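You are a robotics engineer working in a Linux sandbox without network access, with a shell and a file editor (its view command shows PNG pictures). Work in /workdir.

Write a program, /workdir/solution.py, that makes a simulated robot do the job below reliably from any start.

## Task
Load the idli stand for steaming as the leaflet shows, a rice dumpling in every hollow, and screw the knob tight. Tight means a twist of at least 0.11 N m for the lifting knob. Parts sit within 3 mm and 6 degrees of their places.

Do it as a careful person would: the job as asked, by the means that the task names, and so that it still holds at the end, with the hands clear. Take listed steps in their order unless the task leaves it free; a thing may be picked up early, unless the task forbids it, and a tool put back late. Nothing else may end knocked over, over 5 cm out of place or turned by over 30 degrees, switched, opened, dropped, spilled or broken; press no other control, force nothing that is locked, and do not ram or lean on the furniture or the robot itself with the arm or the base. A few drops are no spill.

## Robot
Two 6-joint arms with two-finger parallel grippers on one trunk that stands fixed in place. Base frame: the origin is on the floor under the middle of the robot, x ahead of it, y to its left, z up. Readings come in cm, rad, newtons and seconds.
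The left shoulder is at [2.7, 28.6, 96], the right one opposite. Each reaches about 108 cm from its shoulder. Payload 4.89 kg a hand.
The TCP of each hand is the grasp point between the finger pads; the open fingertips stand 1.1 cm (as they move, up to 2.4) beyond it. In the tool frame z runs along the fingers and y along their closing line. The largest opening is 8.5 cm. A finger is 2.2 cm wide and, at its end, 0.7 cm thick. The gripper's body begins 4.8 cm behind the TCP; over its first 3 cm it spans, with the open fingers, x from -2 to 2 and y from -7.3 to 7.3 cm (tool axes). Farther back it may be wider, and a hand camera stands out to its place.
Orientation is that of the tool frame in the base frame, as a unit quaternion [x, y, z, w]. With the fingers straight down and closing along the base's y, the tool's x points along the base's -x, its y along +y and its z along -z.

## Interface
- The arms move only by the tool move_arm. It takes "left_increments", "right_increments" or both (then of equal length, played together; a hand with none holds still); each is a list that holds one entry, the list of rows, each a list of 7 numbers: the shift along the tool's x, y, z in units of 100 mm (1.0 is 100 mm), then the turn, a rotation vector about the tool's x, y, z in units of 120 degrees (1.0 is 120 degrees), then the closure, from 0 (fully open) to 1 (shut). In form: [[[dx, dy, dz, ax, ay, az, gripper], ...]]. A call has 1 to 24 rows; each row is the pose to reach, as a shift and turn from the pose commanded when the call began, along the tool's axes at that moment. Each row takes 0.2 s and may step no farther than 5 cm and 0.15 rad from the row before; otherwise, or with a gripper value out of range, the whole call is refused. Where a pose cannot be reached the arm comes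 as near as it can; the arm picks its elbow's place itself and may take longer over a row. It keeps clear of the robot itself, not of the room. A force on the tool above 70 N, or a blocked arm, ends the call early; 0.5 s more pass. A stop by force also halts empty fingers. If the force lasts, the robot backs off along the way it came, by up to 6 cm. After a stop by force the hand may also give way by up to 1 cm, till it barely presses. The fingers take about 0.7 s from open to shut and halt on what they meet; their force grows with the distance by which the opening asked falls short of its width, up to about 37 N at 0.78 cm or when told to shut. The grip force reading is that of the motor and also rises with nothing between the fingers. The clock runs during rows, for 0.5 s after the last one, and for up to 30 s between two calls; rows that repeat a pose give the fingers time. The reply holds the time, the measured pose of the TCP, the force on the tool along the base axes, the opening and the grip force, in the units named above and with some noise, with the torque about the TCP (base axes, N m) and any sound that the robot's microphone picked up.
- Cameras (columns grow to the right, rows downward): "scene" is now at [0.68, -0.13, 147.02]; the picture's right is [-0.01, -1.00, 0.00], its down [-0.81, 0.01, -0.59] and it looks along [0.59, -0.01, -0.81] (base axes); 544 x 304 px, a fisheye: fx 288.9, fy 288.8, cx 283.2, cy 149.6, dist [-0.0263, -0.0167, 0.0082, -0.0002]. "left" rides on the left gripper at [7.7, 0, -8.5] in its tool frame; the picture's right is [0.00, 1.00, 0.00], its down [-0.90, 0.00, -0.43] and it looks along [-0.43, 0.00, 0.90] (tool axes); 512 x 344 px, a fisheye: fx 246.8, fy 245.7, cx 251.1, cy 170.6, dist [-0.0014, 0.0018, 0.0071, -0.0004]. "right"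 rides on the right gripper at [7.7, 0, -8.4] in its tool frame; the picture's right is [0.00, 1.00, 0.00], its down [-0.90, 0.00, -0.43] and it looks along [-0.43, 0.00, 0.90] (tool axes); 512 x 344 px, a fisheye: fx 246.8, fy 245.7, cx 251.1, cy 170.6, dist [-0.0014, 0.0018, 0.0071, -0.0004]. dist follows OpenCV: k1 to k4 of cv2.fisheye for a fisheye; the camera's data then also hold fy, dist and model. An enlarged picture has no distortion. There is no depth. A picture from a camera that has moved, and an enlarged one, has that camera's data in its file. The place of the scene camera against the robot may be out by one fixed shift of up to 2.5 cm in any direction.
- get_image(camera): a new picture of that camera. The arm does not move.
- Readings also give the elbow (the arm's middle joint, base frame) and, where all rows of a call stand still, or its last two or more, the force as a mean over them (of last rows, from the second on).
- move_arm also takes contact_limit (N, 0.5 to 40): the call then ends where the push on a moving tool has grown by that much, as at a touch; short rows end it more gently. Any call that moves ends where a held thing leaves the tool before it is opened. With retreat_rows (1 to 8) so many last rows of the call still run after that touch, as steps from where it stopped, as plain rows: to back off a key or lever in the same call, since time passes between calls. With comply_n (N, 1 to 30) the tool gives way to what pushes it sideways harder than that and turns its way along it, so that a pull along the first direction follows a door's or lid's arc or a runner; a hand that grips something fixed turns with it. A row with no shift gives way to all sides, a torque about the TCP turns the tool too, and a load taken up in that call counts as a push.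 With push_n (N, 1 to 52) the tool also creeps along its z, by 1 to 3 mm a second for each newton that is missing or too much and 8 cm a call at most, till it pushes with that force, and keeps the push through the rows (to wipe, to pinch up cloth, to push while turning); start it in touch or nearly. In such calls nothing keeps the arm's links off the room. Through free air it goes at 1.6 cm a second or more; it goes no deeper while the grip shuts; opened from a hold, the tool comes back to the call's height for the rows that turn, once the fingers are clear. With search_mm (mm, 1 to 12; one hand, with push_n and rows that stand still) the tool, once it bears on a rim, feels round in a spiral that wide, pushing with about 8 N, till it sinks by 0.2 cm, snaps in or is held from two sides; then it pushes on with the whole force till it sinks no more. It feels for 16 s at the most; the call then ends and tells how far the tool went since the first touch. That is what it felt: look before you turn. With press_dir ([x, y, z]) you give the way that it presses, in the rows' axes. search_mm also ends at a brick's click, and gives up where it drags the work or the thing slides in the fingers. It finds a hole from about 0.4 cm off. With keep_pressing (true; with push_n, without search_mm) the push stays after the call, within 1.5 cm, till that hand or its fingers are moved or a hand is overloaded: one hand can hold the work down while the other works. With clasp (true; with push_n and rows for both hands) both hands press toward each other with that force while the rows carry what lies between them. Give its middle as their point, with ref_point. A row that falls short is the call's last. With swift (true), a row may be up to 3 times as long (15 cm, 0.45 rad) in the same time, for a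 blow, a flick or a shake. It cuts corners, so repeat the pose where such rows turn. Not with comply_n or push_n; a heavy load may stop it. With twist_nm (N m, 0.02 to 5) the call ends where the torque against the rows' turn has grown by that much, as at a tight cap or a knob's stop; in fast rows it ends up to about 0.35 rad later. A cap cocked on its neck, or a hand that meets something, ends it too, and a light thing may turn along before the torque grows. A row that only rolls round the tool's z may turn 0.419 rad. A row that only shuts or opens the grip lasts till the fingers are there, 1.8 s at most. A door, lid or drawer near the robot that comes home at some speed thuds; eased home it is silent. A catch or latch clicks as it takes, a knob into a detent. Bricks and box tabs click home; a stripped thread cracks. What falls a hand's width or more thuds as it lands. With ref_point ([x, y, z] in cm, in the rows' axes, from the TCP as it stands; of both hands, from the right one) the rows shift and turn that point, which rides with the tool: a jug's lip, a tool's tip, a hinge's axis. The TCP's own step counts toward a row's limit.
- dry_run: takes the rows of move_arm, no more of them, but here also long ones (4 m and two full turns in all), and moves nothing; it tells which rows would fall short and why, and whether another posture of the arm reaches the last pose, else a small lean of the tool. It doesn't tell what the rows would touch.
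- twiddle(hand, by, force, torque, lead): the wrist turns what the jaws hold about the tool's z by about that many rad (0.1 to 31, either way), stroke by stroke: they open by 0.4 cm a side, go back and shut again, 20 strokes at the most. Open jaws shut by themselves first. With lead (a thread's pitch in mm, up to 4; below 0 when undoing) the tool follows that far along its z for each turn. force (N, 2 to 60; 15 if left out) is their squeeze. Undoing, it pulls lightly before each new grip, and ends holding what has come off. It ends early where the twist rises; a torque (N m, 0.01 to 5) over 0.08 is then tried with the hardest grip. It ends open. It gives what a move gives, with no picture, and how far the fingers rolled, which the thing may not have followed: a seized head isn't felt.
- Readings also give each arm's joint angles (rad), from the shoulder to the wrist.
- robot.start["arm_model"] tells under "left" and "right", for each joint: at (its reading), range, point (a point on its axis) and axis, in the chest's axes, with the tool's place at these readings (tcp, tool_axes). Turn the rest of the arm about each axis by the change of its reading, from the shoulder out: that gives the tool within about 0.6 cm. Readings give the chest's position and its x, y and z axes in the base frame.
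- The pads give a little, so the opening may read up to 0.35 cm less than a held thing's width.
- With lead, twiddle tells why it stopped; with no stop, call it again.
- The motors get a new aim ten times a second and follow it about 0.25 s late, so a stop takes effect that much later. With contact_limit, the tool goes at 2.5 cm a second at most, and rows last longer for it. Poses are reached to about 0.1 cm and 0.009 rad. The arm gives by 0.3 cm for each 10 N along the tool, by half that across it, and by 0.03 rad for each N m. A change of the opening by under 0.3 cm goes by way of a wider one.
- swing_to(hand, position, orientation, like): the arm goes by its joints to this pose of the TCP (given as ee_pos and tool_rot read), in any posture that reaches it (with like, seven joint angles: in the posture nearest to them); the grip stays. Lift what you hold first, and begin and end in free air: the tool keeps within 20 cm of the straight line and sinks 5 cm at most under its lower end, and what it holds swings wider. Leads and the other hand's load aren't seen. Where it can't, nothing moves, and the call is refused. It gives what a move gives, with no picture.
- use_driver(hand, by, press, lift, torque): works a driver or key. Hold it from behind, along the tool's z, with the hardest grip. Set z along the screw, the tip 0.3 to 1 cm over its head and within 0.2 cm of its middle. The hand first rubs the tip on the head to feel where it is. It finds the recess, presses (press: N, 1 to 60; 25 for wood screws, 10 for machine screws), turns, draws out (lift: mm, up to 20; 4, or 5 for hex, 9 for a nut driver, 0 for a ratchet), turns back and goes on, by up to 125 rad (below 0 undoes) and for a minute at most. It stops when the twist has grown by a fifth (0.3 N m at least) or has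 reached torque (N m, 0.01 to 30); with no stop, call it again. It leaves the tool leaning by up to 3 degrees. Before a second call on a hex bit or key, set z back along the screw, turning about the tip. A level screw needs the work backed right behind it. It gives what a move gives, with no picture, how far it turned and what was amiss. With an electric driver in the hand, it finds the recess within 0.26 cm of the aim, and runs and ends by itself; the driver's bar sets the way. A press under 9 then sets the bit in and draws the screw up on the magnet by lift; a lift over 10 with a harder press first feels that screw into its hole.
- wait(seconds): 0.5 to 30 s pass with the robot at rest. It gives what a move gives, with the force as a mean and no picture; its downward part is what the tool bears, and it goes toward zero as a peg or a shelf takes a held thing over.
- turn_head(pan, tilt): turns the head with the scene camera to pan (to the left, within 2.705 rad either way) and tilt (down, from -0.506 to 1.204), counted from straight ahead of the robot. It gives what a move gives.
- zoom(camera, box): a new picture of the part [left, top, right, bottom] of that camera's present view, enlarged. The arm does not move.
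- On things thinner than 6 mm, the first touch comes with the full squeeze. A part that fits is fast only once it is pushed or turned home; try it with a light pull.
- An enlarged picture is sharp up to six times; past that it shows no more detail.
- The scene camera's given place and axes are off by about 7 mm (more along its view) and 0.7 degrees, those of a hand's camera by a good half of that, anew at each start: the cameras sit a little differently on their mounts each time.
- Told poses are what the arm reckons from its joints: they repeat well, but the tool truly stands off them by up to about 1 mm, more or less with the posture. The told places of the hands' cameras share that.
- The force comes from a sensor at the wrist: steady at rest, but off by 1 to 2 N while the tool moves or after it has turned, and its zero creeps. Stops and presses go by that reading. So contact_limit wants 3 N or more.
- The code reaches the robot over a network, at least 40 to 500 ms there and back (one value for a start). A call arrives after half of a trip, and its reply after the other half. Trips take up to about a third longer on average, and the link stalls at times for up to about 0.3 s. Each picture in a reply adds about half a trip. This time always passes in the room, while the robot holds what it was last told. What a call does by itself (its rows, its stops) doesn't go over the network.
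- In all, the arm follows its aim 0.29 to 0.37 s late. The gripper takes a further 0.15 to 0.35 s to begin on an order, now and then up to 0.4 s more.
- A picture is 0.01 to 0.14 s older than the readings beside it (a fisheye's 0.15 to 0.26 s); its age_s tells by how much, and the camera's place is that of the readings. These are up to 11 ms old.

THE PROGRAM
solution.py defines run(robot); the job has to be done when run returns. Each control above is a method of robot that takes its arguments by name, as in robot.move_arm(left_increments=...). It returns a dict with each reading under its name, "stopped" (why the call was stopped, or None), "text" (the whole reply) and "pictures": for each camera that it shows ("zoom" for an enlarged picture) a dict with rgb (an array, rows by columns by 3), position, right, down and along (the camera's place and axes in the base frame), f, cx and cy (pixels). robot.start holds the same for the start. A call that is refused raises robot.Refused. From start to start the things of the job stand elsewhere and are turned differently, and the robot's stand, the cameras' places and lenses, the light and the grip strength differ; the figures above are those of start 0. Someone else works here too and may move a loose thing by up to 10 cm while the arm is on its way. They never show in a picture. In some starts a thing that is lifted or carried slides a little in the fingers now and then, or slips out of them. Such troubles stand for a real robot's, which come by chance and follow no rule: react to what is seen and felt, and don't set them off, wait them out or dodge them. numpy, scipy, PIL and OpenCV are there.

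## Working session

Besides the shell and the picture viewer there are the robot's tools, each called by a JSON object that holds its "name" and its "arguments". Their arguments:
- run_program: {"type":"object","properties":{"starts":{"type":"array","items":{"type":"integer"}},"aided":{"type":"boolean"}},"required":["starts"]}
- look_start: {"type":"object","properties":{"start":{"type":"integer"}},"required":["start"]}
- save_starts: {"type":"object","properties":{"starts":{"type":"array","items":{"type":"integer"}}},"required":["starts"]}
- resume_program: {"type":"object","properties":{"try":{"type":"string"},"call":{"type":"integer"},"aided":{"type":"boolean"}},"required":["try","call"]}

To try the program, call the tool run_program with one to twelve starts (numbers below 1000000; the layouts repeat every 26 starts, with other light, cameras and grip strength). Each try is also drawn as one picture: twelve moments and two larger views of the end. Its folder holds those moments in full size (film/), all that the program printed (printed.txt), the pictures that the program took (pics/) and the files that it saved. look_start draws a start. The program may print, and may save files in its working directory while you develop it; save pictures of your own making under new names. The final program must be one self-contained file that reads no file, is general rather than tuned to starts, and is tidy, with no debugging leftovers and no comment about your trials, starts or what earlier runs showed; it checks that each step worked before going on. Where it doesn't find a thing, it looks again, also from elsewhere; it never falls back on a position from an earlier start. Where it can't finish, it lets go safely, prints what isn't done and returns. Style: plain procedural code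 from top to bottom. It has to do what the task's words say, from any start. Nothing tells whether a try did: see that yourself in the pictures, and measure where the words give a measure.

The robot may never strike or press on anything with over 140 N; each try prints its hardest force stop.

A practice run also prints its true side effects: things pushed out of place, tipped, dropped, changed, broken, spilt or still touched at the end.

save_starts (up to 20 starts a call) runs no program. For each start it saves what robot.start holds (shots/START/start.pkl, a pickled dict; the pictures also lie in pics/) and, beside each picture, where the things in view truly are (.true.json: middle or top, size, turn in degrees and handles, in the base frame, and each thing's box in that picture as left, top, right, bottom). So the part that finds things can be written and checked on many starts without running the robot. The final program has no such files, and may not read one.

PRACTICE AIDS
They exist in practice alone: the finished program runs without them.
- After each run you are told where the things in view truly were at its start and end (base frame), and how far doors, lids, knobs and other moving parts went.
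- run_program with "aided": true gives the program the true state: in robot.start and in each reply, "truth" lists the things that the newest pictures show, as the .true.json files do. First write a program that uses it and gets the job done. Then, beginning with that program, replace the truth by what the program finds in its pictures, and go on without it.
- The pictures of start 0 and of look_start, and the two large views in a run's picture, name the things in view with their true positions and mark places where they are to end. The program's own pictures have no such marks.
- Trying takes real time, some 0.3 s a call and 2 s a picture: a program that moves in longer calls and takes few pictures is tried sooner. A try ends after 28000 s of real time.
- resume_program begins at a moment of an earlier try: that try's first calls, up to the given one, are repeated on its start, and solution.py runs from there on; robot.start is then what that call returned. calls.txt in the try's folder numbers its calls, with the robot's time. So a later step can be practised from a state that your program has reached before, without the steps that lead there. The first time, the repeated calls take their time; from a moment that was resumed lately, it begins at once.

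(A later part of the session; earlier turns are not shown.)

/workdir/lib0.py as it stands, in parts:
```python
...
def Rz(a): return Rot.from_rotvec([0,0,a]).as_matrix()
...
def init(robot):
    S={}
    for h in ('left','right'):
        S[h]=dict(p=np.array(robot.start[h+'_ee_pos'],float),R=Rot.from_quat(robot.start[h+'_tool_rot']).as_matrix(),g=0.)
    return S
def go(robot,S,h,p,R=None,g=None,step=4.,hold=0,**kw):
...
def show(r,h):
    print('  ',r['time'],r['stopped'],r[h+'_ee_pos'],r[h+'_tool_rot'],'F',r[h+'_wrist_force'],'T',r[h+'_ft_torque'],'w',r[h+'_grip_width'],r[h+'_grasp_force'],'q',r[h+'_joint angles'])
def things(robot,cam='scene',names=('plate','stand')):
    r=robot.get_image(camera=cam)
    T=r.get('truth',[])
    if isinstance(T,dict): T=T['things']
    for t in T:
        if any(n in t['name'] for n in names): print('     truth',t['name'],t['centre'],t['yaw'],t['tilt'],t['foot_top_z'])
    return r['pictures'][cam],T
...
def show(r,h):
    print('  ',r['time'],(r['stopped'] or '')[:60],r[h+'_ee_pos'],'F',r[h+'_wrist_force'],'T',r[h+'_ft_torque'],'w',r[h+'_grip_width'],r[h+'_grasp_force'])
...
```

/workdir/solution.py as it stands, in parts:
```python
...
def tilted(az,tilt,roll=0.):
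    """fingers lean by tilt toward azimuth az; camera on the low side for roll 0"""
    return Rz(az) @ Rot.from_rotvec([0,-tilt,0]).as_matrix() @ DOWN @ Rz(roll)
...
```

View /workdir/pics/m1.png

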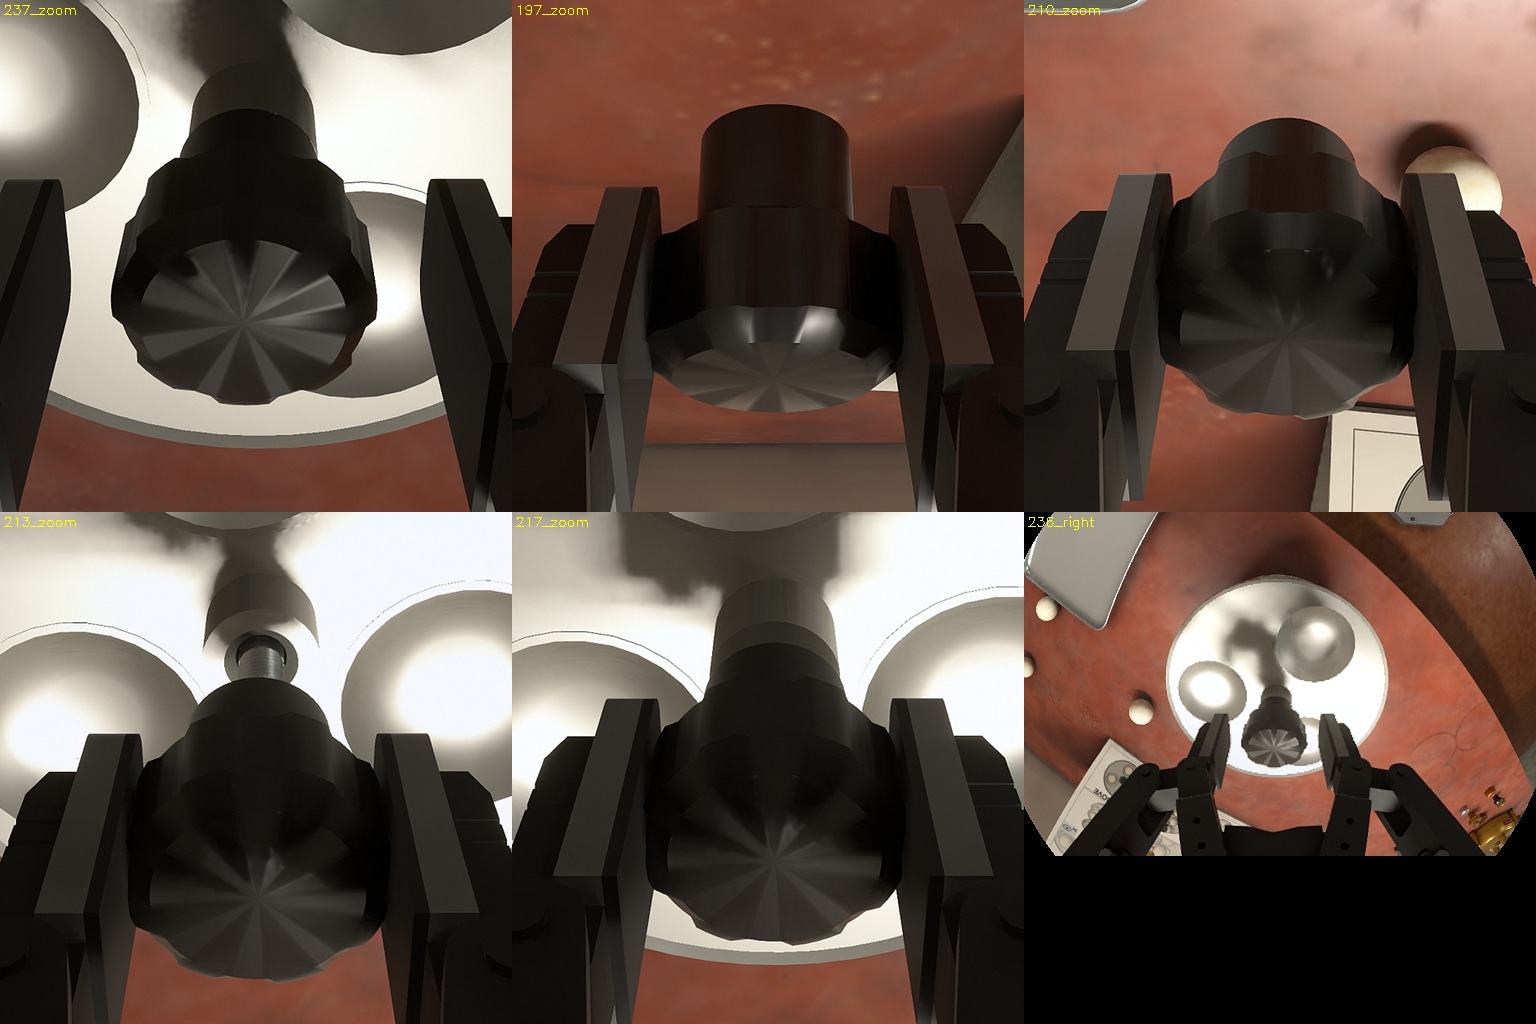

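```bash
cd /workdir; tail -15 runs/009_start0/calls.txt | head -8; cat lib0.py > solution.py; cat >> solution.py <<'EOF'
def run(robot):
    S=init(robot); S['left']['g']=0.55; S['right']['g']=0.42
    C=np.array([78.3,-12.9]); h='right'
    def st():
        pic,T=things(robot,names=())
        print('      ',[(t['name'][:5],t['yaw'],t['centre'][2]) for t in T if any(n in t['name'] for n in ('knob','stand','plate'))])
    show(robot.wait(seconds=1),h)
    show(go(robot,S,h,S[h]['p'],g=1,hold=4),h)
    show(robot.wait(seconds=1),h); st()
    for k in range(8):
        r=go(robot,S,h,S[h]['p'],S[h]['R']@Rz(0.4),twist_nm=0.08,hold=2);show(r,h); print(r['right_joint angles'][6]); st()
        if r['stopped']: break
    for k in range(16):
        r=go(robot,S,h,S[h]['p'],S[h]['R']@Rz(0.03),hold=3);show(r,h); print(r['right_joint angles'][6]); st()
    show(go(robot,S,h,S[h]['p'],g=0.4,hold=4),h); st()
EOF
```

```text
183 239.9 s zoom
184 296.6 s twiddle
185 296.8 s get_image
186 341.4 s twiddle
187 341.6 s get_image
188 397.3 s twiddle
189 397.5 s get_image
190 424.1 s twiddle
```

{"name": "resume_program", "arguments": {"try": "runs/009_start0", "call": 189, "aided": true}}

```text
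start 0: the program ran to its end; ended at 451 s after 54 calls; force stops 0; side effects: idli knob is still touched; picture: runs/010_start0/film.png
truly, at the start (base frame, cm): stand foot middle [78.2, -12.8, 81.5], turned 0.0 degrees; idli plate middle [76.3, 6.4, 75.4], turned -96.0 degrees; rice dumpling middle [68.5, -7.2, 75.7], turned -178.0 degrees; rice dumpling middle [87.9, -57.2, 75.7], turned -89.0 degrees; rice dumpling middle [91.3, -43.6, 75.7], turned -179.0 degrees; brass spacer middle [90.1, -15.9, 74.9], turned -62.0 degrees; idli plate middle [76.8, 31.4, 75.4], turned 23.0 degrees; rice dumpling middle [96.3, -23.0, 75.7], turned 149.0 degrees; rice dumpling middle [82.4, -46.0, 76.1], turned 20.0 degrees; rice dumpling middle [66.4, -49.2, 75.7], turned 100.0 degrees; brass spacer middle [82.8, -26.2, 74.9], turned 144.0 degrees; idli plate middle [95.5, 1.0, 75.4], turned -87.0 degrees; rice dumpling middle [71.6, -41.6, 76.1], turned -178.0 degrees; rice dumpling middle [104.9, -47.5, 75.7], turned 132.0 degrees; rice dumpling middle [77.5, -57.3, 75.7], turned -102.0 degrees; lifting knob middle [101.5, -32.6, 75.7], turned -138.0 degrees
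truly, at the end (base frame, cm): stand foot middle [78.0, -15.4, 81.8], turned 18.0 degrees; idli plate middle [77.8, -15.1, 77.2], turned -74.0 degrees; rice dumpling middle [73.5, -16.6, 77.8], turned -176.0 degrees; rice dumpling middle [87.9, -57.2, 75.7], turned -89.0 degrees; rice dumpling middle [91.2, -43.6, 75.7], turned -179.0 degrees; idli plate middle [77.9, -15.5, 81.9], turned 46.0 degrees; rice dumpling middle [96.3, -23.0, 75.7], turned 149.0 degrees; rice dumpling middle [78.8, -10.7, 78.2], turned 27.0 degrees; rice dumpling middle [66.4, -49.2, 75.7], turned 100.0 degrees; idli plate middle [78.0, -15.8, 86.6], turned -67.0 degrees; rice dumpling middle [104.9, -47.5, 75.7], turned 132.0 degrees; rice dumpling middle [77.5, -57.3, 75.7], turned -102.0 degrees; lifting knob middle [78.2, -16.1, 89.7], turned -128.0 degrees; steel tray middle [79.4, -42.3, 74.7], turned -90.0 degrees; filler cap middle [75.5, 51.0, 75.0], turned -90.0 degrees; burner thimble middle [83.5, 49.0, 74.8], turned -90.0 degrees
     [('stand', 2.0, 81.8), ('idli ', -89.0, 77.3), ('idli ', 30.0, 82.0), ('idli ', -82.0, 86.7), ('lifti', -124.0, 89.8)]
   429.9  [78.53, -14.72, 91.9] F [-5.1, 4.5, 3.8] T [0.4, 0.33, 0.09] w 3.39 36.7
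3.058
       [('stand', 3.0, 81.9), ('idli ', -89.0, 77.3), ('idli ', 31.0, 82.0), ('idli ', -81.0, 86.7), ('lifti', -125.0, 89.8)]
   431.8  [78.62, -14.99, 91.92] F [-5.5, 3.9, 5.8] T [0.38, 0.23, 0.08] w 3.39 37.3
3.058
       [('stand', 5.0, 81.9), ('idli ', -87.0, 77.4), ('idli ', 33.0, 82.0), ('idli ', -80.0, 86.7), ('lifti', -125.0, 89.9)]
   433.6  [78.64, -15.3, 91.95] F [-5.9, 4.2, 5.8] T [0.45, 0.28, 0.08] w 3.39 37.1
3.054
       [('stand', 7.0, 81.9), ('idli ', -85.0, 77.4), ('idli ', 35.0, 82.1), ('idli ', -78.0, 86.8), ('lifti', -125.0, 89.9)]
   435.6  [78.67, -15.51, 91.95] F [-6.2, 4.3, 6.2] T [0.42, 0.3, 0.09] w 3.39 36.8
3.056
       [('stand', 8.0, 81.9), ('idli ', -84.0, 77.4), ('idli ', 36.0, 82.1), ('idli ', -76.0, 86.8), ('lifti', -126.0, 89.9)]
   437.5  [78.7, -15.73, 91.95] F [-6.1, 3.8, 6.1] T [0.46, 0.31, 0.09] w 3.39 36.6
3.058
       [('stand', 9.0, 82.0), ('idli ', -82.0, 77.4), ('idli ', 37.0, 82.1), ('idli ', -75.0, 86.8), ('lifti', -126.0, 89.9)]
   439.4  [78.77, -16.01, 92.0] F [-5.9, 3.7, 5.6] T [0.49, 0.32, 0.09] w 3.36 37.0
3.054
       [('stand', 11.0, 82.0), ('idli ', -80.0, 77.5), ('idli ', 39.0, 82.1), ('idli ', -73.0, 86.8), ('lifti', -127.0, 89.9)]
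   441.2  [78.77, -16.19, 92.0] F [-5.7, 3.6, 6.1] T [0.41, 0.31, 0.11] w 3.36 36.7
3.058
       [('stand', 12.0, 82.0), ('idli ', -79.0, 77.5), ('idli ', 40.0, 82.1), ('idli ', -72.0, 86.8), ('lifti', -127.0, 89.9)]
   443.2  [78.82, -16.47, 92.0] F [-5.8, 3.8, 5.7] T [0.35, 0.16, 0.1] w 3.36 36.6
3.058
       [('stand', 14.0, 82.0), ('idli ', -77.0, 77.5), ('idli ', 42.0, 82.2), ('idli ', -70.0, 86.8), ('lifti', -127.0, 89.9)]
   445.1  [78.83, -16.7, 92.01] F [-5.8, 3.2, 6.5] T [0.5, 0.3, 0.12] w 3.36 36.5
3.058
       [('stand', 16.0, 82.0), ('idli ', -76.0, 77.5), ('idli ', 43.0, 82.2), ('idli ', -69.0, 86.8), ('lifti', -128.0, 89.9)]
   447.0  [78.89, -16.99, 92.02] F [-5.9, 3.3, 5.9] T [0.45, 0.28, 0.11] w 3.36 36.3
3.054
       [('stand', 17.0, 82.0), ('idli ', -74.0, 77.5), ('idli ', 45.0, 82.2), ('idli ', -67.0, 86.8), ('lifti', -128.0, 90.0)]
   450.4  [78.9, -16.98, 91.98] F [-0.5, 1.4, -0.5] T [0.02, -0.04, -0.01] w 5.13 0.4
       [('stand', 18.0, 81.8), ('idli ', -74.0, 77.2), ('idli ', 46.0, 81.9), ('idli ', -67.0, 86.6), ('lifti', -128.0, 89.7)]
```

```bash
cd /workdir; cut -c1-170 runs/010_start0/printed.txt | head -36
```

```text
   399.2  [78.38, -12.93, 91.66] F [0.2, -1.1, -1.5] T [0.2, 0.08, 0.04] w 4.92 0.1
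   401.5  [78.33, -12.95, 91.67] F [-0.8, -2.2, -1.4] T [0.26, 0.09, 0.05] w 3.39 36.8
   403.3  [78.33, -12.95, 91.67] F [-1.2, -2.3, -1.4] T [0.26, 0.05, 0.05] w 3.39 36.8
       [('stand', -2.0, 81.5), ('idli ', -93.0, 77.0), ('idli ', 27.0, 81.7), ('idli ', -85.0, 86.4), ('lifti', -40.0, 89.6)]
   405.4  [78.29, -12.95, 91.65] F [-0.6, 0.5, -0.3] T [-0.18, -0.07, 0.01] w 3.39 36.8
2.035
       [('stand', -2.0, 81.5), ('idli ', -93.0, 77.0), ('idli ', 27.0, 81.7), ('idli ', -85.0, 86.4), ('lifti', -63.0, 89.6)]
   407.5  [78.3, -12.91, 91.65] F [-0.4, -0.1, -0.1] T [-0.13, -0.01, 0.03] w 3.36 36.7
2.433
       [('stand', -2.0, 81.5), ('idli ', -94.0, 77.0), ('idli ', 26.0, 81.7), ('idli ', -86.0, 86.4), ('lifti', -86.0, 89.6)]
   409.5  [78.33, -12.87, 91.65] F [-0.5, 0.4, 0.2] T [-0.21, 0.01, -0.01] w 3.36 37.2
2.836
       [('stand', -3.0, 81.5), ('idli ', -94.0, 77.0), ('idli ', 26.0, 81.7), ('idli ', -87.0, 86.4), ('lifti', -109.0, 89.6)]
   411.2  [78.33, -12.99, 91.66] F [-2.8, 2.1, 0.4] T [0.0, -0.01, 0.02] w 3.36 37.0
3.06
       [('stand', -3.0, 81.6), ('idli ', -94.0, 77.0), ('idli ', 25.0, 81.7), ('idli ', -87.0, 86.4), ('lifti', -122.0, 89.6)]
   412.5  [78.34, -13.02, 91.66] F [-2.9, 2.2, 0.5] T [0.05, 0.02, 0.0] w 3.36 36.7
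3.058
       [('stand', -3.0, 81.6), ('idli ', -94.0, 77.0), ('idli ', 25.0, 81.7), ('idli ', -87.0, 86.4), ('lifti', -122.0, 89.6)]
   413.9  [78.35, -13.13, 91.7] F [-3.3, 2.1, 0.9] T [0.03, 0.14, -0.01] w 3.36 36.8
3.061
       [('stand', -3.0, 81.6), ('idli ', -95.0, 77.1), ('idli ', 25.0, 81.8), ('idli ', -87.0, 86.5), ('lifti', -122.0, 89.6)]
   415.2  [78.35, -13.17, 91.7] F [-2.2, 2.1, 0.5] T [-0.01, 0.01, 0.01] w 3.39 36.8
3.061
       [('stand', -3.0, 81.6), ('idli ', -95.0, 77.1), ('idli ', 25.0, 81.8), ('idli ', -87.0, 86.5), ('lifti', -122.0, 89.6)]
   416.5  [78.33, -13.24, 91.69] F [-2.7, 3.0, 0.7] T [0.11, -0.05, 0.03] w 3.39 37.0
3.058
       [('stand', -3.0, 81.6), ('idli ', -94.0, 77.1), ('idli ', 25.0, 81.8), ('idli ', -87.0, 86.5), ('lifti', -122.0, 89.6)]
   418.4  [78.4, -13.41, 91.75] F [-3.5, 3.8, 1.6] T [0.22, 0.07, 0.05] w 3.39 36.9
3.06
       [('stand', -3.0, 81.7), ('idli ', -94.0, 77.1), ('idli ', 25.0, 81.8), ('idli ', -87.0, 86.5), ('lifti', -123.0, 89.7)]
   420.4  [78.41, -13.63, 91.76] F [-3.4, 3.6, 2.8] T [0.18, 0.12, 0.04] w 3.36 37.1
3.061
       [('stand', -3.0, 81.7), ('idli ', -94.0, 77.2), ('idli ', 26.0, 81.9), ('idli ', -87.0, 86.5), ('lifti', -123.0, 89.7)]
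   422.2  [78.45, -13.81, 91.8] F [-4.5, 4.3, 2.7] T [0.41, 0.15, 0.06] w 3.36 37.1
3.056
```

```bash
cd /workdir; python3 - <<'EOF'
s=open('solution.py').read()
s=s.replace("""    show(robot.wait(seconds=1),h)
    show(go(robot,S,h,S[h]['p'],g=1""","""    go(robot,S,h,[78.3,-12.9,91.65],tilted(0,0,-0.8))
    show(robot.wait(seconds=1),h)
    show(go(robot,S,h,S[h]['p'],g=1""").replace("for k in range(16):","for k in range(22):").replace("Rz(0.4),twist_nm=0.08","Rz(0.3),twist_nm=0.08")
s=s.replace("; print(r['right_joint angles'][6]); st()","; st()")
open('solution.py','w').write(s)
EOF
```

```text
(no output)
```

{"name": "resume_program", "arguments": {"try": "runs/009_start0", "call": 189, "aided": true}}

```text
start 0: the program ran to its end; ended at 465 s after 63 calls; force stops 0; side effects: none; picture: runs/011_start0/film.png
truly, at the start (base frame, cm): stand foot middle [78.2, -12.8, 81.5], turned 0.0 degrees; idli plate middle [76.3, 6.4, 75.4], turned -96.0 degrees; rice dumpling middle [68.5, -7.2, 75.7], turned -178.0 degrees; rice dumpling middle [87.9, -57.2, 75.7], turned -89.0 degrees; rice dumpling middle [91.3, -43.6, 75.7], turned -179.0 degrees; brass spacer middle [90.1, -15.9, 74.9], turned -62.0 degrees; idli plate middle [76.8, 31.4, 75.4], turned 23.0 degrees; rice dumpling middle [96.3, -23.0, 75.7], turned 149.0 degrees; rice dumpling middle [82.4, -46.0, 76.1], turned 20.0 degrees; rice dumpling middle [66.4, -49.2, 75.7], turned 100.0 degrees; brass spacer middle [82.8, -26.2, 74.9], turned 144.0 degrees; idli plate middle [95.5, 1.0, 75.4], turned -87.0 degrees; rice dumpling middle [71.6, -41.6, 76.1], turned -178.0 degrees; rice dumpling middle [104.9, -47.5, 75.7], turned 132.0 degrees; rice dumpling middle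 [77.5, -57.3, 75.7], turned -102.0 degrees; lifting knob middle [101.5, -32.6, 75.7], turned -138.0 degrees
truly, at the end (base frame, cm): stand foot middle [78.3, -12.9, 81.5], turned -2.0 degrees; idli plate middle [78.3, -13.0, 77.0], turned -93.0 degrees; rice dumpling middle [73.7, -12.9, 77.6], turned 165.0 degrees; rice dumpling middle [87.9, -57.2, 75.7], turned -89.0 degrees; rice dumpling middle [91.2, -43.6, 75.7], turned -179.0 degrees; idli plate middle [78.3, -13.0, 81.7], turned 26.0 degrees; rice dumpling middle [96.3, -23.0, 75.7], turned 149.0 degrees; rice dumpling middle [80.7, -9.1, 77.6], turned 8.0 degrees; rice dumpling middle [66.4, -49.2, 75.7], turned 100.0 degrees; idli plate middle [78.3, -12.9, 86.4], turned -87.0 degrees; rice dumpling middle [104.9, -47.5, 75.7], turned 132.0 degrees; rice dumpling middle [77.5, -57.3, 75.7], turned -102.0 degrees; lifting knob middle [78.3, -12.9, 89.5], turned -172.0 degrees; steel tray middle [79.4, -42.3, 74.7], turned -90.0 degrees; filler cap middle [75.5, 51.0, 75.0], turned -90.0 degrees; burner thimble middle [83.5, 49.0, 74.8], turned -90.0 degrees
, 0.11] w 3.36 36.5
       [('stand', -2.0, 81.5), ('idli ', -93.0, 77.0), ('idli ', 27.0, 81.7), ('idli ', -86.0, 86.4), ('lifti', -154.0, 89.5)]
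   445.1  [78.31, -12.87, 91.63] F [0.1, -0.4, -0.4] T [0.07, 0.02, 0.12] w 3.36 36.5
       [('stand', -2.0, 81.5), ('idli ', -93.0, 77.0), ('idli ', 27.0, 81.7), ('idli ', -86.0, 86.4), ('lifti', -156.0, 89.5)]
   447.0  [78.31, -12.87, 91.63] F [-0.1, -0.5, -0.7] T [0.08, 0.0, 0.11] w 3.36 37.8
       [('stand', -2.0, 81.5), ('idli ', -93.0, 77.0), ('idli ', 26.0, 81.7), ('idli ', -86.0, 86.4), ('lifti', -158.0, 89.5)]
   448.9  [78.31, -12.87, 91.63] F [-0.3, -0.7, -0.8] T [0.11, -0.03, 0.15] w 3.36 36.8
       [('stand', -2.0, 81.5), ('idli ', -93.0, 77.0), ('idli ', 26.0, 81.7), ('idli ', -86.0, 86.4), ('lifti', -160.0, 89.5)]
   450.8  [78.31, -12.87, 91.63] F [-0.2, -0.7, -1.1] T [0.11, 0.0, 0.14] w 3.36 36.7
       [('stand', -2.0, 81.5), ('idli ', -93.0, 77.0), ('idli ', 26.0, 81.7), ('idli ', -86.0, 86.4), ('lifti', -161.0, 89.5)]
   452.7  [78.31, -12.87, 91.63] F [-0.3, -0.7, -0.9] T [0.13, -0.02, 0.17] w 3.36 36.5
       [('stand', -2.0, 81.5), ('idli ', -93.0, 77.0), ('idli ', 26.0, 81.7), ('idli ', -86.0, 86.4), ('lifti', -163.0, 89.5)]
   454.6  [78.31, -12.87, 91.62] F [-0.3, -0.5, -0.7] T [0.09, -0.02, 0.19] w 3.36 36.7
       [('stand', -2.0, 81.5), ('idli ', -93.0, 77.0), ('idli ', 26.0, 81.7), ('idli ', -86.0, 86.4), ('lifti', -164.0, 89.5)]
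   456.5  [78.31, -12.87, 91.62] F [-0.4, -0.5, -0.8] T [0.09, -0.03, 0.19] w 3.36 36.0
       [('stand', -2.0, 81.5), ('idli ', -93.0, 77.0), ('idli ', 26.0, 81.7), ('idli ', -86.0, 86.4), ('lifti', -166.0, 89.5)]
   458.4  [78.31, -12.87, 91.62] F [-0.2, -0.8, -0.9] T [0.12, -0.01, 0.22] w 3.36 36.8
       [('stand', -2.0, 81.5), ('idli ', -93.0, 77.0), ('idli ', 26.0, 81.7), ('idli ', -86.0, 86.4), ('lifti', -168.0, 89.5)]
   460.3  [78.31, -12.87, 91.62] F [-0.1, -0.5, -0.7] T [0.08, 0.0, 0.25] w 3.36 36.6
       [('stand', -2.0, 81.5), ('idli ', -93.0, 77.0), ('idli ', 26.0, 81.7), ('idli ', -87.0, 86.4), ('lifti', -170.0, 89.5)]
   462.2  [78.31, -12.87, 91.62] F [-0.5, -0.6, -0.8] T [0.1, -0.04, 0.27] w 3.36 37.1
       [('stand', -2.0, 81.5), ('idli ', -93.0, 77.0), ('idli ', 26.0, 81.7), ('idli ', -87.0, 86.4), ('lifti', -171.0, 89.5)]
   464.8  [78.32, -12.87, 91.62] F [0.1, -0.6, -0.7] T [0.11, 0.02, 0.02] w 5.13 0.2
       [('stand', -2.0, 81.5), ('idli ', -93.0, 77.0), ('idli ', 26.0, 81.7), ('idli ', -87.0, 86.4), ('lifti', -172.0, 89.5)]
```

```bash
cd /workdir; cat runs/011_start0/printed.txt | sed "s/('idli ', //g; s/[()']//g" | paste -sd' ' | sed 's/   \([0-9][0-9][0-9]\.[0-9] \)/\n\1/g; s/   */ /g' | cut -c1-230
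```

```text
403.3 [78.3, -12.9, 91.65] F [0.0, 1.1, 0.2] T [-0.19, -0.01, -0.03] w 4.92 0.0 
405.6 [78.31, -12.9, 91.67] F [0.2, 1.4, 0.5] T [-0.22, 0.01, -0.03] w 3.36 36.6 
407.2 [78.31, -12.9, 91.67] F [-0.1, 1.1, 0.0] T [-0.19, -0.03, -0.04] w 3.36 36.6 [stand, -2.0, 81.5, -93.0, 77.0, 27.0, 81.7, -85.0, 86.4, lifti, -40.0, 89.6] 
409.3 [78.3, -12.9, 91.66] F [0.1, -0.2, -0.3] T [0.06, 0.04, 0.03] w 3.36 36.5 [stand, -2.0, 81.5, -93.0, 77.0, 27.0, 81.7, -85.0, 86.4, lifti, -57.0, 89.6] 
411.4 [78.3, -12.89, 91.65] F [-0.3, -0.3, 0.0] T [0.08, -0.01, 0.0] w 3.36 37.2 [stand, -2.0, 81.5, -93.0, 77.0, 27.0, 81.7, -85.0, 86.4, lifti, -74.0, 89.6] 
413.6 [78.31, -12.88, 91.65] F [0.0, -0.5, -0.3] T [0.09, -0.05, 0.01] w 3.36 36.6 [stand, -2.0, 81.5, -93.0, 77.0, 27.0, 81.7, -85.0, 86.4, lifti, -92.0, 89.6] 
415.8 [78.3, -12.88, 91.64] F [0.4, -0.2, -0.3] T [0.07, 0.08, 0.02] w 3.36 36.5 [stand, -2.0, 81.5, -93.0, 77.0, 27.0, 81.7, -85.0, 86.4, lifti, -109.0, 89.5] 
418.7 [78.32, -12.88, 91.64] F [-0.6, -0.5, -0.1] T [0.09, -0.21, 0.04] w 3.36 36.9 [stand, -2.0, 81.5, -93.0, 77.0, 27.0, 81.7, -85.0, 86.4, lifti, -126.0, 89.5] stopped stopped in row 3 right hand: the torque grew by the amount 
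420.3 stopped in row 3 right hand: the torque grew by the amount [78.31, -12.88, 91.63] F [-0.4, 0.2, -0.2] T [-0.01, -0.04, -0.06] w 3.36 36.4 [stand, -2.0, 81.5, -93.0, 77.0, 27.0, 81.7, -86.0, 86.4, lifti, -134.0, 89.5] 
422.2 [78.31, -12.88, 91.63] F [-0.2, 0.0, -0.4] T [0.02, -0.03, 0.04] w 3.36 36.4 [stand, -2.0, 81.5, -93.0, 77.0, 27.0, 81.7, -86.0, 86.4, lifti, -136.0, 89.5] 
424.1 [78.31, -12.88, 91.63] F [-0.2, 0.1, -0.1] T [0.0, 0.0, 0.07] w 3.36 36.7 [stand, -2.0, 81.5, -93.0, 77.0, 27.0, 81.7, -86.0, 86.4, lifti, -137.0, 89.5] 
426.0 [78.31, -12.88, 91.63] F [-0.1, 0.1, -0.1] T [0.0, 0.0, 0.05] w 3.36 36.8 [stand, -2.0, 81.5, -93.0, 77.0, 27.0, 81.7, -86.0, 86.4, lifti, -139.0, 89.5] 
427.9 [78.31, -12.88, 91.63] F [0.0, -0.5, -0.3] T [0.09, 0.02, 0.06] w 3.36 36.7 [stand, -2.0, 81.5, -93.0, 77.0, 27.0, 81.7, -86.0, 86.4, lifti, -141.0, 89.5] 
429.9 [78.31, -12.88, 91.63] F [0.3, -0.2, -0.2] T [0.02, 0.05, 0.07] w 3.36 36.6 [stand, -2.0, 81.5, -93.0, 77.0, 27.0, 81.7, -86.0, 86.4, lifti, -143.0, 89.5] 
431.8 [78.31, -12.87, 91.63] F [-0.2, -0.4, -0.3] T [0.07, 0.0, 0.07] w 3.36 36.5 [stand, -2.0, 81.5, -93.0, 77.0, 27.0, 81.7, -86.0, 86.4, lifti, -144.0, 89.5] 
433.7 [78.31, -12.87, 91.63] F [0.0, -0.1, -0.4] T [0.03, 0.02, 0.07] w 3.36 36.7 [stand, -2.0, 81.5, -93.0, 77.0, 27.0, 81.7, -86.0, 86.4, lifti, -146.0, 89.5] 
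435.6 [78.31, -12.87, 91.63] F [-0.3, -0.4, -0.4] T [0.07, -0.02, 0.07] w 3.36 36.4 [stand, -2.0, 81.5, -93.0, 77.0, 27.0, 81.7, -86.0, 86.4, lifti, -148.0, 89.5] 
437.5 [78.31, -12.87, 91.63] F [-0.2, -0.7, -0.3] T [0.12, 0.0, 0.08] w 3.36 36.5 [stand, -2.0, 81.5, -93.0, 77.0, 27.0, 81.7, -86.0, 86.4, lifti, -149.0, 89.5] 
439.4 [78.31, -12.87, 91.63] F [-0.3, -0.6, -0.4] T [0.09, -0.02, 0.08] w 3.36 36.6 [stand, -2.0, 81.5, -93.0, 77.0, 27.0, 81.7, -86.0, 86.4, lifti, -151.0, 89.5] 
441.3 [78.31, -12.87, 91.63] F [0.1, -0.8, -0.6] T [0.12, 0.04, 0.1] w 3.36 37.4 [stand, -2.0, 81.5, -93.0, 77.0, 27.0, 81.7, -86.0, 86.4, lifti, -153.0, 89.5] 
443.2 [78.31, -12.87, 91.63] F [-0.3, -0.1, -0.4] T [0.04, -0.01, 0.11] w 3.36 36.5 [stand, -2.0, 81.5, -93.0, 77.0, 27.0, 81.7, -86.0, 86.4, lifti, -154.0, 89.5] 
445.1 [78.31, -12.87, 91.63] F [0.1, -0.4, -0.4] T [0.07, 0.02, 0.12] w 3.36 36.5 [stand, -2.0, 81.5, -93.0, 77.0, 27.0, 81.7, -86.0, 86.4, lifti, -156.0, 89.5] 
447.0 [78.31, -12.87, 91.63] F [-0.1, -0.5, -0.7] T [0.08, 0.0, 0.11] w 3.36 37.8 [stand, -2.0, 81.5, -93.0, 77.0, 26.0, 81.7, -86.0, 86.4, lifti, -158.0, 89.5] 
448.9 [78.31, -12.87, 91.63] F [-0.3, -0.7, -0.8] T [0.11, -0.03, 0.15] w 3.36 36.8 [stand, -2.0, 81.5, -93.0, 77.0, 26.0, 81.7, -86.0, 86.4, lifti, -160.0, 89.5] 
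450.8 [78.31, -12.87, 91.63] F [-0.2, -0.7, -1.1] T [0.11, 0.0, 0.14] w 3.36 36.7 [stand, -2.0, 81.5, -93.0, 77.0, 26.0, 81.7, -86.0, 86.4, lifti, -161.0, 89.5] 
452.7 [78.31, -12.87, 91.63] F [-0.3, -0.7, -0.9] T [0.13, -0.02, 0.17] w 3.36 36.5 [stand, -2.0, 81.5, -93.0, 77.0, 26.0, 81.7, -86.0, 86.4, lifti, -163.0, 89.5] 
454.6 [78.31, -12.87, 91.62] F [-0.3, -0.5, -0.7] T [0.09, -0.02, 0.19] w 3.36 36.7 [stand, -2.0, 81.5, -93.0, 77.0, 26.0, 81.7, -86.0, 86.4, lifti, -164.0, 89.5] 
456.5 [78.31, -12.87, 91.62] F [-0.4, -0.5, -0.8] T [0.09, -0.03, 0.19] w 3.36 36.0 [stand, -2.0, 81.5, -93.0, 77.0, 26.0, 81.7, -86.0, 86.4, lifti, -166.0, 89.5] 
458.4 [78.31, -12.87, 91.62] F [-0.2, -0.8, -0.9] T [0.12, -0.01, 0.22] w 3.36 36.8 [stand, -2.0, 81.5, -93.0, 77.0, 26.0, 81.7, -86.0, 86.4, lifti, -168.0, 89.5] 
460.3 [78.31, -12.87, 91.62] F [-0.1, -0.5, -0.7] T [0.08, 0.0, 0.25] w 3.36 36.6 [stand, -2.0, 81.5, -93.0, 77.0, 26.0, 81.7, -87.0, 86.4, lifti, -170.0, 89.5] 
462.2 [78.31, -12.87, 91.62] F [-0.5, -0.6, -0.8] T [0.1, -0.04, 0.27] w 3.36 37.1 [stand, -2.0, 81.5, -93.0, 77.0, 26.0, 81.7, -87.0, 86.4, lifti, -171.0, 89.5] 
464.8 [78.32, -12.87, 91.62] F [0.1, -0.6, -0.7] T [0.11, 0.02, 0.02] w 5.13 0.2 [stand, -2.0, 81.5, -93.0, 77.0, 26.0, 81.7, -87.0, 86.4, lifti, -172.0, 89.5]
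```

```bash
mkdir -p /workdir/src; cd /workdir
cat > src/a_head.py <<'EOF'
"""Load the idli stand in the leaflet's order and screw its knob tight.

Lengths are in cm and angles in rad. A pose is [x, y, z, heading, lean]: the TCP, the
direction in which the fingers point, and how far they lean from straight down. The
closing line of the fingers is always level.
"""
import itertools

import cv2
import numpy as np
from scipy.optimize import least_squares
from scipy.spatial.transform import Rotation

DEG = np.pi / 180
THIRD = 2 * np.pi / 3

# The table and the parts; heights count from a part's own underside.
TABLE = 74.0
FOOT_R, FOOT_H, COLLAR_H, ROD_R, ROD_H, PITCH_MM = 6.0, 0.6, 1.6, 0.4, 15.1, 1.25
PLATE_R, PLATE_H, FACE_H, RIM_H, HUB_R = 7.8, 2.8, 1.15, 1.3, 1.025
HOLLOW_R, HOLLOW_OUT, NEST_H = 2.5, 4.6, 2.05
SPACER_R, SPACER_H, MOUTH_R = 1.025, 1.9, 0.64
KNOB_R, KNOB_H, NECK_R, NECK_H = 1.7, 3.5, 1.05, 1.6
BALL_R = 1.72
TRAY_SIDE, TRAY_H, TRAY_FLOOR = 20.0, 1.4, 0.4
TIER = PLATE_H + SPACER_H

# The arms.
SIDE = {"left": -1, "right": 1}
UPPER_ARM, FOREARM, WRIST_OFFSET, WRIST_LINK, TOOL_LENGTH = 42.5, 39.2, 13.4, 10.0, 24.2
FULL_OPENING = 8.5
REST = {"left": np.array([45.0, 32.0, 112.0, -15 * DEG, 25 * DEG]),
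        "right": np.array([45.0, -36.0, 112.0, 5 * DEG, 25 * DEG])}


def wrap(angle, period=2 * np.pi):
    return (angle + period / 2) % period - period / 2


def unit(vectors):
    return vectors / np.linalg.norm(vectors, axis=-1, keepdims=True)


def bearing(angle):
    return np.stack([np.cos(angle), np.sin(angle), np.zeros_like(angle)], -1)


def raised(pose, height):
    return pose + np.array([0, 0, height, 0, 0])


def gap(a, b):
    return np.hypot(a[0] - b[0], a[1] - b[1])
EOF
cat > src/b_arm.py <<'EOF'
# ---------------------------------------------------------------- the arm's geometry

def axes_of(pose):
    """The tool's x, y and z as columns, for one pose or an array of poses."""
    ch, sh = np.cos(pose[..., 3]), np.sin(pose[..., 3])
    cl, sl = np.cos(pose[..., 4]), np.sin(pose[..., 4])
    return np.stack([np.stack([-ch * cl, -sh * cl, -sl], -1),
                     np.stack([-sh, ch, 0 * ch], -1),
                     np.stack([ch * sl, sh * sl, -cl], -1)], -1)


def poses_at(point, in_tool, headings, leans):
    """All poses with these headings and leans that put a point of the tool on a point of the room."""
    poses = np.array([[0, 0, 0, h, l] for l in np.atleast_1d(leans) for h in np.atleast_1d(headings)], float)
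    poses[:, :3] = point - axes_of(poses) @ in_tool
    return poses


def shoulder(hand):
    return np.array([6.0, -42.0 * SIDE[hand], 96.0])


def straight_heading(hand, point):
    """The heading at which the fingers point along the arm."""
    way = point[:2] - shoulder(hand)[:2]
    return np.arctan2(way[1], way[0]) - SIDE[hand] * np.arcsin(WRIST_OFFSET / np.hypot(*way))


def posture(hand, poses):
    """The stretch that the arm has to spare (below 0: out of reach) and its two wrist housings."""
    axes = axes_of(poses)
    along = axes[..., 2]
    wrist = poses[:, :3] - TOOL_LENGTH * along - shoulder(hand)
    span = np.maximum(np.hypot(wrist[:, 0], wrist[:, 1]), WRIST_OFFSET + 1)
    plane = np.arctan2(wrist[:, 1], wrist[:, 0]) - SIDE[hand] * np.arcsin(WRIST_OFFSET / span)
    normal = bearing(plane + np.pi / 2)
    link = unit(np.cross(along, normal))
    inner = wrist - WRIST_LINK * link
    outer = inner - SIDE[hand] * WRIST_OFFSET * normal
    spare = UPPER_ARM + FOREARM - 0.4 - np.linalg.norm(outer, axis=1)
    roll = np.arccos(np.clip(-np.sum(link * axes[..., 0], 1), -1, 1))
    awkward = (roll > 2.75) | (np.abs(np.sum(along * normal, 1)) > 0.8) | (span < 24)
    return np.where(awkward, -9.0, spare), inner + shoulder(hand), outer + shoulder(hand)


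def tip_length(opening):
    """How far the fingertips stand beyond the TCP."""
    return 2.4 - 1.3 * ((opening - 1) / 7.5) ** 2


def hand_balls(opening):
    """The gripper as balls [x, y, z, radius] in the tool frame."""
    half, tip = opening / 2, tip_length(opening)
    finger = [[x, half + 0.35, tip - 0.35, 0.38] for x in (-0.75, 0, 0.75)]
    finger += [[x, half + 0.65, tip - back, 0.72] for x in (-0.45, 0.45) for back in (1.4, 2.2, 3.1)]
    finger += [[0, half + 1.1, tip - 4.4, 1.3], [0, half + 2.2, tip - 5.3, 1.3], [0, half / 2 + 3.8, -5.8, 1.4],
               [0, 5.0, -8.3, 1.6], [0, 2.3, -8.0, 2.1], [-4.4, 0.8, -9.7, 1.25], [-4.4, 0.8, -11.2, 1.25]]
    finger += [[x, half / 2 + 1.2, -5.0, 0.9] for x in (-1.0, 1.0)]
    body = [[0, 0, -7.6, 2.0], [8.0, 0, -10.2, 2.0], [5.0, 0, -11.6, 1.0], [0, 0, -24.2, 5.0]]
    body += [[0, 0, z, 4.0] for z in (-13.0, -16.0, -20.0)]
    return np.array(finger + [[x, -y, z, r] for x, y, z, r in finger] + body)


def distances(points, posts):
    """From each point to the nearest post [x, y, radius, top, rounding]; a post reaches down to the floor."""
    out = np.hypot(points[..., 0, None] - posts[:, 0], points[..., 1, None] - posts[:, 1]) - posts[:, 2]
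    over = points[..., 2, None] - posts[:, 3]
    outside = np.hypot(np.maximum(out, 0), np.maximum(over, 0))
    return np.min(outside + np.minimum(np.maximum(out, over), 0) - posts[:, 4], -1)


def clearance(job, hand, poses, balls, posts):
    """The least gap of the hand's balls and the wrist to the posts, the wall and the table, for each pose."""
    _, inner, outer = posture(hand, poses)
    points = poses[:, None, :3] + np.einsum("nij,kj->nki", axes_of(poses), balls[:, :3])
    points = np.concatenate([points, inner[:, None], outer[:, None], (inner + outer)[:, None] / 2], 1)
    radii = np.concatenate([balls[:, 3], [6.0, 7.0, 5.0]])
    behind = np.concatenate([balls[:, 2] < -7, [True] * 3])
    least = np.minimum(points[..., 1] - job["wall"], np.where(behind, points[..., 2] - TABLE, 99))
    low, high = points.min((0, 1)) - 12, points.max((0, 1)) + 12
    near = posts[np.all((posts[:, :2] + posts[:, 2:3] > low[:2]) & (posts[:, :2] - posts[:, 2:3] < high[:2]), 1)]
    if len(near):
        for first in range(0, len(poses), 200):
            part = slice(first, first + 200)
            least[part] = np.minimum(least[part], distances(points[part], near))
    return np.min(least - radii, 1)


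def along_path(poses, step, turn=0.12):
    """Poses at even steps along straight legs through the given poses, without the first."""
    legs = []
    for a, b in zip(poses[:-1], poses[1:]):
        count = int(np.ceil(max(np.linalg.norm(b[:3] - a[:3]) / step, np.hypot(*(b[3:] - a[3:])) / turn, 1)))
        legs.append(a + (b - a) * np.linspace(0, 1, count + 1)[1:, None])
    return np.concatenate(legs)


# ---------------------------------------------------------------- moving

def tool_axes(job, hand):
    return Rotation.from_quat(job["now"][hand + "_tool_rot"]).as_matrix()


def pose_of(job, hand):
    axes = tool_axes(job, hand)
    heading = straight_heading(hand, np.array(job["now"][hand + "_ee_pos"]))
    heading += wrap(np.arctan2(-axes[0, 1], axes[1, 1]) - heading)
    lean = np.arctan2(axes[:, 2] @ bearing(heading), -axes[2, 2])
    return np.array([*job["now"][hand + "_ee_pos"], heading, lean])


def send(job, hand, rows, **options):
    rows = [[float(v) for v in row] + [float(job["closure"][hand])] for row in rows]
    job["now"] = job["robot"].move_arm(**{hand + "_increments": [rows]}, **options)
    return job["now"]["stopped"]


def move(job, hand, poses, step=3.5, **options):
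    """Go through the poses on straight legs and come to rest. Gives the reason if the arm was stopped."""
    path = list(along_path([pose_of(job, hand), *poses], step))
    path += [path[-1]] * 2
    place, axes = np.array(job["now"][hand + "_ee_pos"]), tool_axes(job, hand)
    for first in range(0, len(path), 24):
        part = path[first:first + 24]
        rows = [[*(axes.T @ (pose[:3] - place) / 10),
                 *(Rotation.from_matrix(axes.T @ axes_of(pose)).as_rotvec() / THIRD)] for pose in part]
        stopped = send(job, hand, rows, **options)
        if stopped:
            return stopped
        place, axes = part[-1][:3], axes_of(part[-1])
    return None


def set_fingers(job, hand, opening):
    job["closure"][hand] = np.clip(1 - opening / FULL_OPENING, 0, 1)
    send(job, hand, [[0] * 6] * 3)
    return job["now"][hand + "_grip_width"]
EOF
cat > build.py <<'EOF'
import sys,glob
parts=[open(f).read().strip('\n') for f in sorted(glob.glob('src/*.py'))]
parts+=[open(f).read().strip('\n') for f in sys.argv[1:]]
open('solution.py','w').write('\n\n\n'.join(parts)+'\n')
open('core.py','w').write('\n\n\n'.join(parts[:len(parts)-len(sys.argv[1:])])+'\n')
EOF
cat > dev_collect.py <<'EOF'
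import pickle
def run(robot):
    job=dict(robot=robot,now=robot.start,closure=dict(left=0,right=0),wall=-66)
    log=[]
    def shot(tag,cam,box=None):
        r=robot.get_image(camera=cam) if box is None else robot.zoom(camera=cam,box=box)
        p=dict(r['pictures'][cam if box is None else 'zoom']);p.pop('rgb')
        log.append(dict(tag=tag,cam=cam,pic=p,truth=r.get('truth'),now={k:v for k,v in job['now'].items() if k not in('pictures','text','truth','arm_model')}))
        return r
    T=[]
    for h in ('left','right'):
        move(job,h,[raised(pose_of(job,h),5),REST[h]])
    for h in ('left','right'):
        T+=shot('rest',h)['truth']
        for box in ([70,40,290,260],[220,40,440,260]):
            shot('survey',h,box)
    stand=np.array([t for t in T if 'stand' in t['name']][0]['centre']);stand[2]=TABLE+0.6
    plate=np.array(min([t for t in T if 'plate' in t['name']],key=lambda t:gap(t['centre'],[68,15]))['centre'])
    for h,c in (('right',stand),('left',plate)):
        a0=straight_heading(h,c)
        for da,lean,down,height in ((0,35,48,21),(-70,20,35,26),(-45,-5,22,30),(45,-5,22,30),(70,20,35,26),(0,10,33,36)):
            for extra in range(0,40,3):
                cam=c-bearing(np.array(a0+da*DEG))*height*np.tan(down*DEG)+[0,0,height]
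                pose=poses_at(cam,np.array([7.7,0,-8.5]),a0+da*DEG,lean*DEG)
                if posture(h,pose)[0][0]>1: break
                da*=0.92; lean+=2; down+=2
            pose=pose[0]; pose[2]=max(pose[2],94)
            print(h,np.round(pose[:3]),np.round(pose[3:]/DEG),move(job,h,[pose]),np.round(pose_of(job,h)-pose,3)) if 0 else move(job,h,[pose])
            shot('calib',h)
        move(job,h,[REST[h]])
    pickle.dump(log,open('log.pkl','wb'))
EOF
python3 build.py dev_collect.py; python3 -c "
from solution import *
for h in REST: print(posture(h,REST[h][None]))"
```

```text
(array([42.90206434]), array([[ 26.09548007,  32.67485881, 130.10534981]]), array([[ 23.23496371,  45.76597971, 130.10534981]]))
(array([43.38978033]), array([[ 26.04125996, -34.1765019 , 129.96889064]]), array([[ 22.07875716, -46.97722733, 129.96889064]]))
```

{"name": "run_program", "arguments": {"starts": [1,16], "aided": true}}

```text
start 1: the program ran to its end; ended at 57 s after 34 calls; force stops 0; side effects: none; picture: runs/012_start1/film.png
truly, at the start (base frame, cm): stand foot middle [90.1, -11.4, 81.5], turned -90.0 degrees; idli plate middle [70.1, -0.1, 75.4], turned -91.0 degrees; rice dumpling middle [63.4, -31.2, 75.7], turned 147.0 degrees; rice dumpling middle [95.8, -53.6, 75.7], turned 122.0 degrees; rice dumpling middle [73.2, -22.1, 75.7], turned 103.0 degrees; brass spacer middle [106.5, -47.0, 74.9], turned 129.0 degrees; idli plate middle [70.9, 18.3, 75.4], turned 88.0 degrees; rice dumpling middle [88.7, -44.7, 75.7], turned -94.0 degrees; rice dumpling middle [73.2, -29.4, 75.7], turned -102.0 degrees; rice dumpling middle [89.4, -30.0, 75.7], turned -151.0 degrees; brass spacer middle [61.5, -59.4, 74.9], turned 158.0 degrees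; idli plate middle [88.8, 13.6, 75.4], turned -87.0 degrees; rice dumpling middle [82.4, -62.6, 75.7], turned 72.0 degrees; rice dumpling middle [86.6, -22.4, 75.7], turned 42.0 degrees; rice dumpling middle [94.3, -23.9, 75.7], turned -103.0 degrees; lifting knob middle [75.7, -63.2, 75.7], turned 41.0 degrees
truly, at the end (base frame, cm): stand foot middle [91.0, -6.1, 81.5], turned -80.0 degrees; idli plate middle [70.1, -0.1, 75.4], turned -91.0 degrees; rice dumpling middle [63.4, -31.2, 75.7], turned 147.0 degrees; rice dumpling middle [95.8, -53.6, 75.7], turned 122.0 degrees; rice dumpling middle [73.2, -22.1, 75.7], turned 103.0 degrees; brass spacer middle [106.5, -47.0, 74.9], turned 129.0 degrees; idli plate middle [70.9, 18.3, 75.4], turned 88.0 degrees; rice dumpling middle [88.7, -44.7, 75.7], turned -94.0 degrees; rice dumpling middle [73.2, -29.4, 75.7], turned -102.0 degrees; rice dumpling middle [89.4, -30.0, 75.7], turned -151.0 degrees; brass spacer middle [61.5, -59.4, 74.9], turned 158.0 degrees; idli plate middle [88.8, 13.6, 75.4], turned -87.0 degrees; rice dumpling middle [82.4, -62.6, 75.7], turned 72.0 degrees; rice dumpling middle [86.6, -22.4, 75.7], turned 42.0 degrees; rice dumpling middle [94.3, -23.9, 75.7], turned -103.0 degrees; lifting knob middle [75.7, -63.2, 75.7], turned 41.0 degrees

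start 16: the program ran to its end; ended at 56 s after 34 calls; force stops 0; side effects: none; picture: runs/012_start16/film.png
truly, at the start (base frame, cm): stand foot middle [77.0, -6.1, 81.5], turned -5.0 degrees; idli plate middle [69.2, 10.2, 75.4], turned -90.0 degrees; rice dumpling middle [91.9, -37.6, 75.7], turned 35.0 degrees; rice dumpling middle [86.2, -47.2, 75.7], turned 107.0 degrees; rice dumpling middle [71.9, -51.5, 75.7], turned -18.0 degrees; brass spacer middle [90.8, -31.4, 74.9], turned 41.0 degrees; idli plate middle [67.3, 34.0, 75.4], turned 148.0 degrees; rice dumpling middle [90.7, -10.2, 75.7], turned -48.0 degrees; rice dumpling middle [79.1, -17.3, 75.7], turned 40.0 degrees; rice dumpling middle [86.4, -41.4, 75.7], turned -10.0 degrees; brass spacer middle [79.3, -23.5, 74.9], turned -76.0 degrees; idli plate middle [88.4, 21.5, 75.4], turned -96.0 degrees; rice dumpling middle [72.0, -57.6, 75.7], turned 116.0 degrees; rice dumpling middle [72.3, -18.4, 75.7], turned 129.0 degrees; rice dumpling middle [62.7, -17.0, 75.7], turned -146.0 degrees; lifting knob middle [110.5, -30.3, 75.7], turned 125.0 degrees
truly, at the end (base frame, cm): stand foot middle [77.0, -6.1, 81.5], turned -5.0 degrees; idli plate middle [69.2, 10.2, 75.4], turned -90.0 degrees; rice dumpling middle [91.9, -37.6, 75.7], turned 35.0 degrees; rice dumpling middle [86.2, -47.2, 75.7], turned 107.0 degrees; rice dumpling middle [71.9, -51.5, 75.7], turned -18.0 degrees; brass spacer middle [90.8, -31.4, 74.9], turned 41.0 degrees; idli plate middle [67.3, 34.0, 75.4], turned 148.0 degrees; rice dumpling middle [90.7, -10.2, 75.7], turned -48.0 degrees; rice dumpling middle [79.1, -17.3, 75.7], turned 40.0 degrees; rice dumpling middle [86.4,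 -41.4, 75.7], turned -10.0 degrees; brass spacer middle [79.3, -23.5, 74.9], turned -76.0 degrees; idli plate middle [88.4, 21.5, 75.4], turned -96.0 degrees; rice dumpling middle [72.0, -57.6, 75.7], turned 116.0 degrees; rice dumpling middle [72.3, -18.4, 75.7], turned 129.0 degrees; rice dumpling middle [62.7, -17.0, 75.7], turned -146.0 degrees; lifting knob middle [110.5, -30.3, 75.7], turned 125.0 degrees
```

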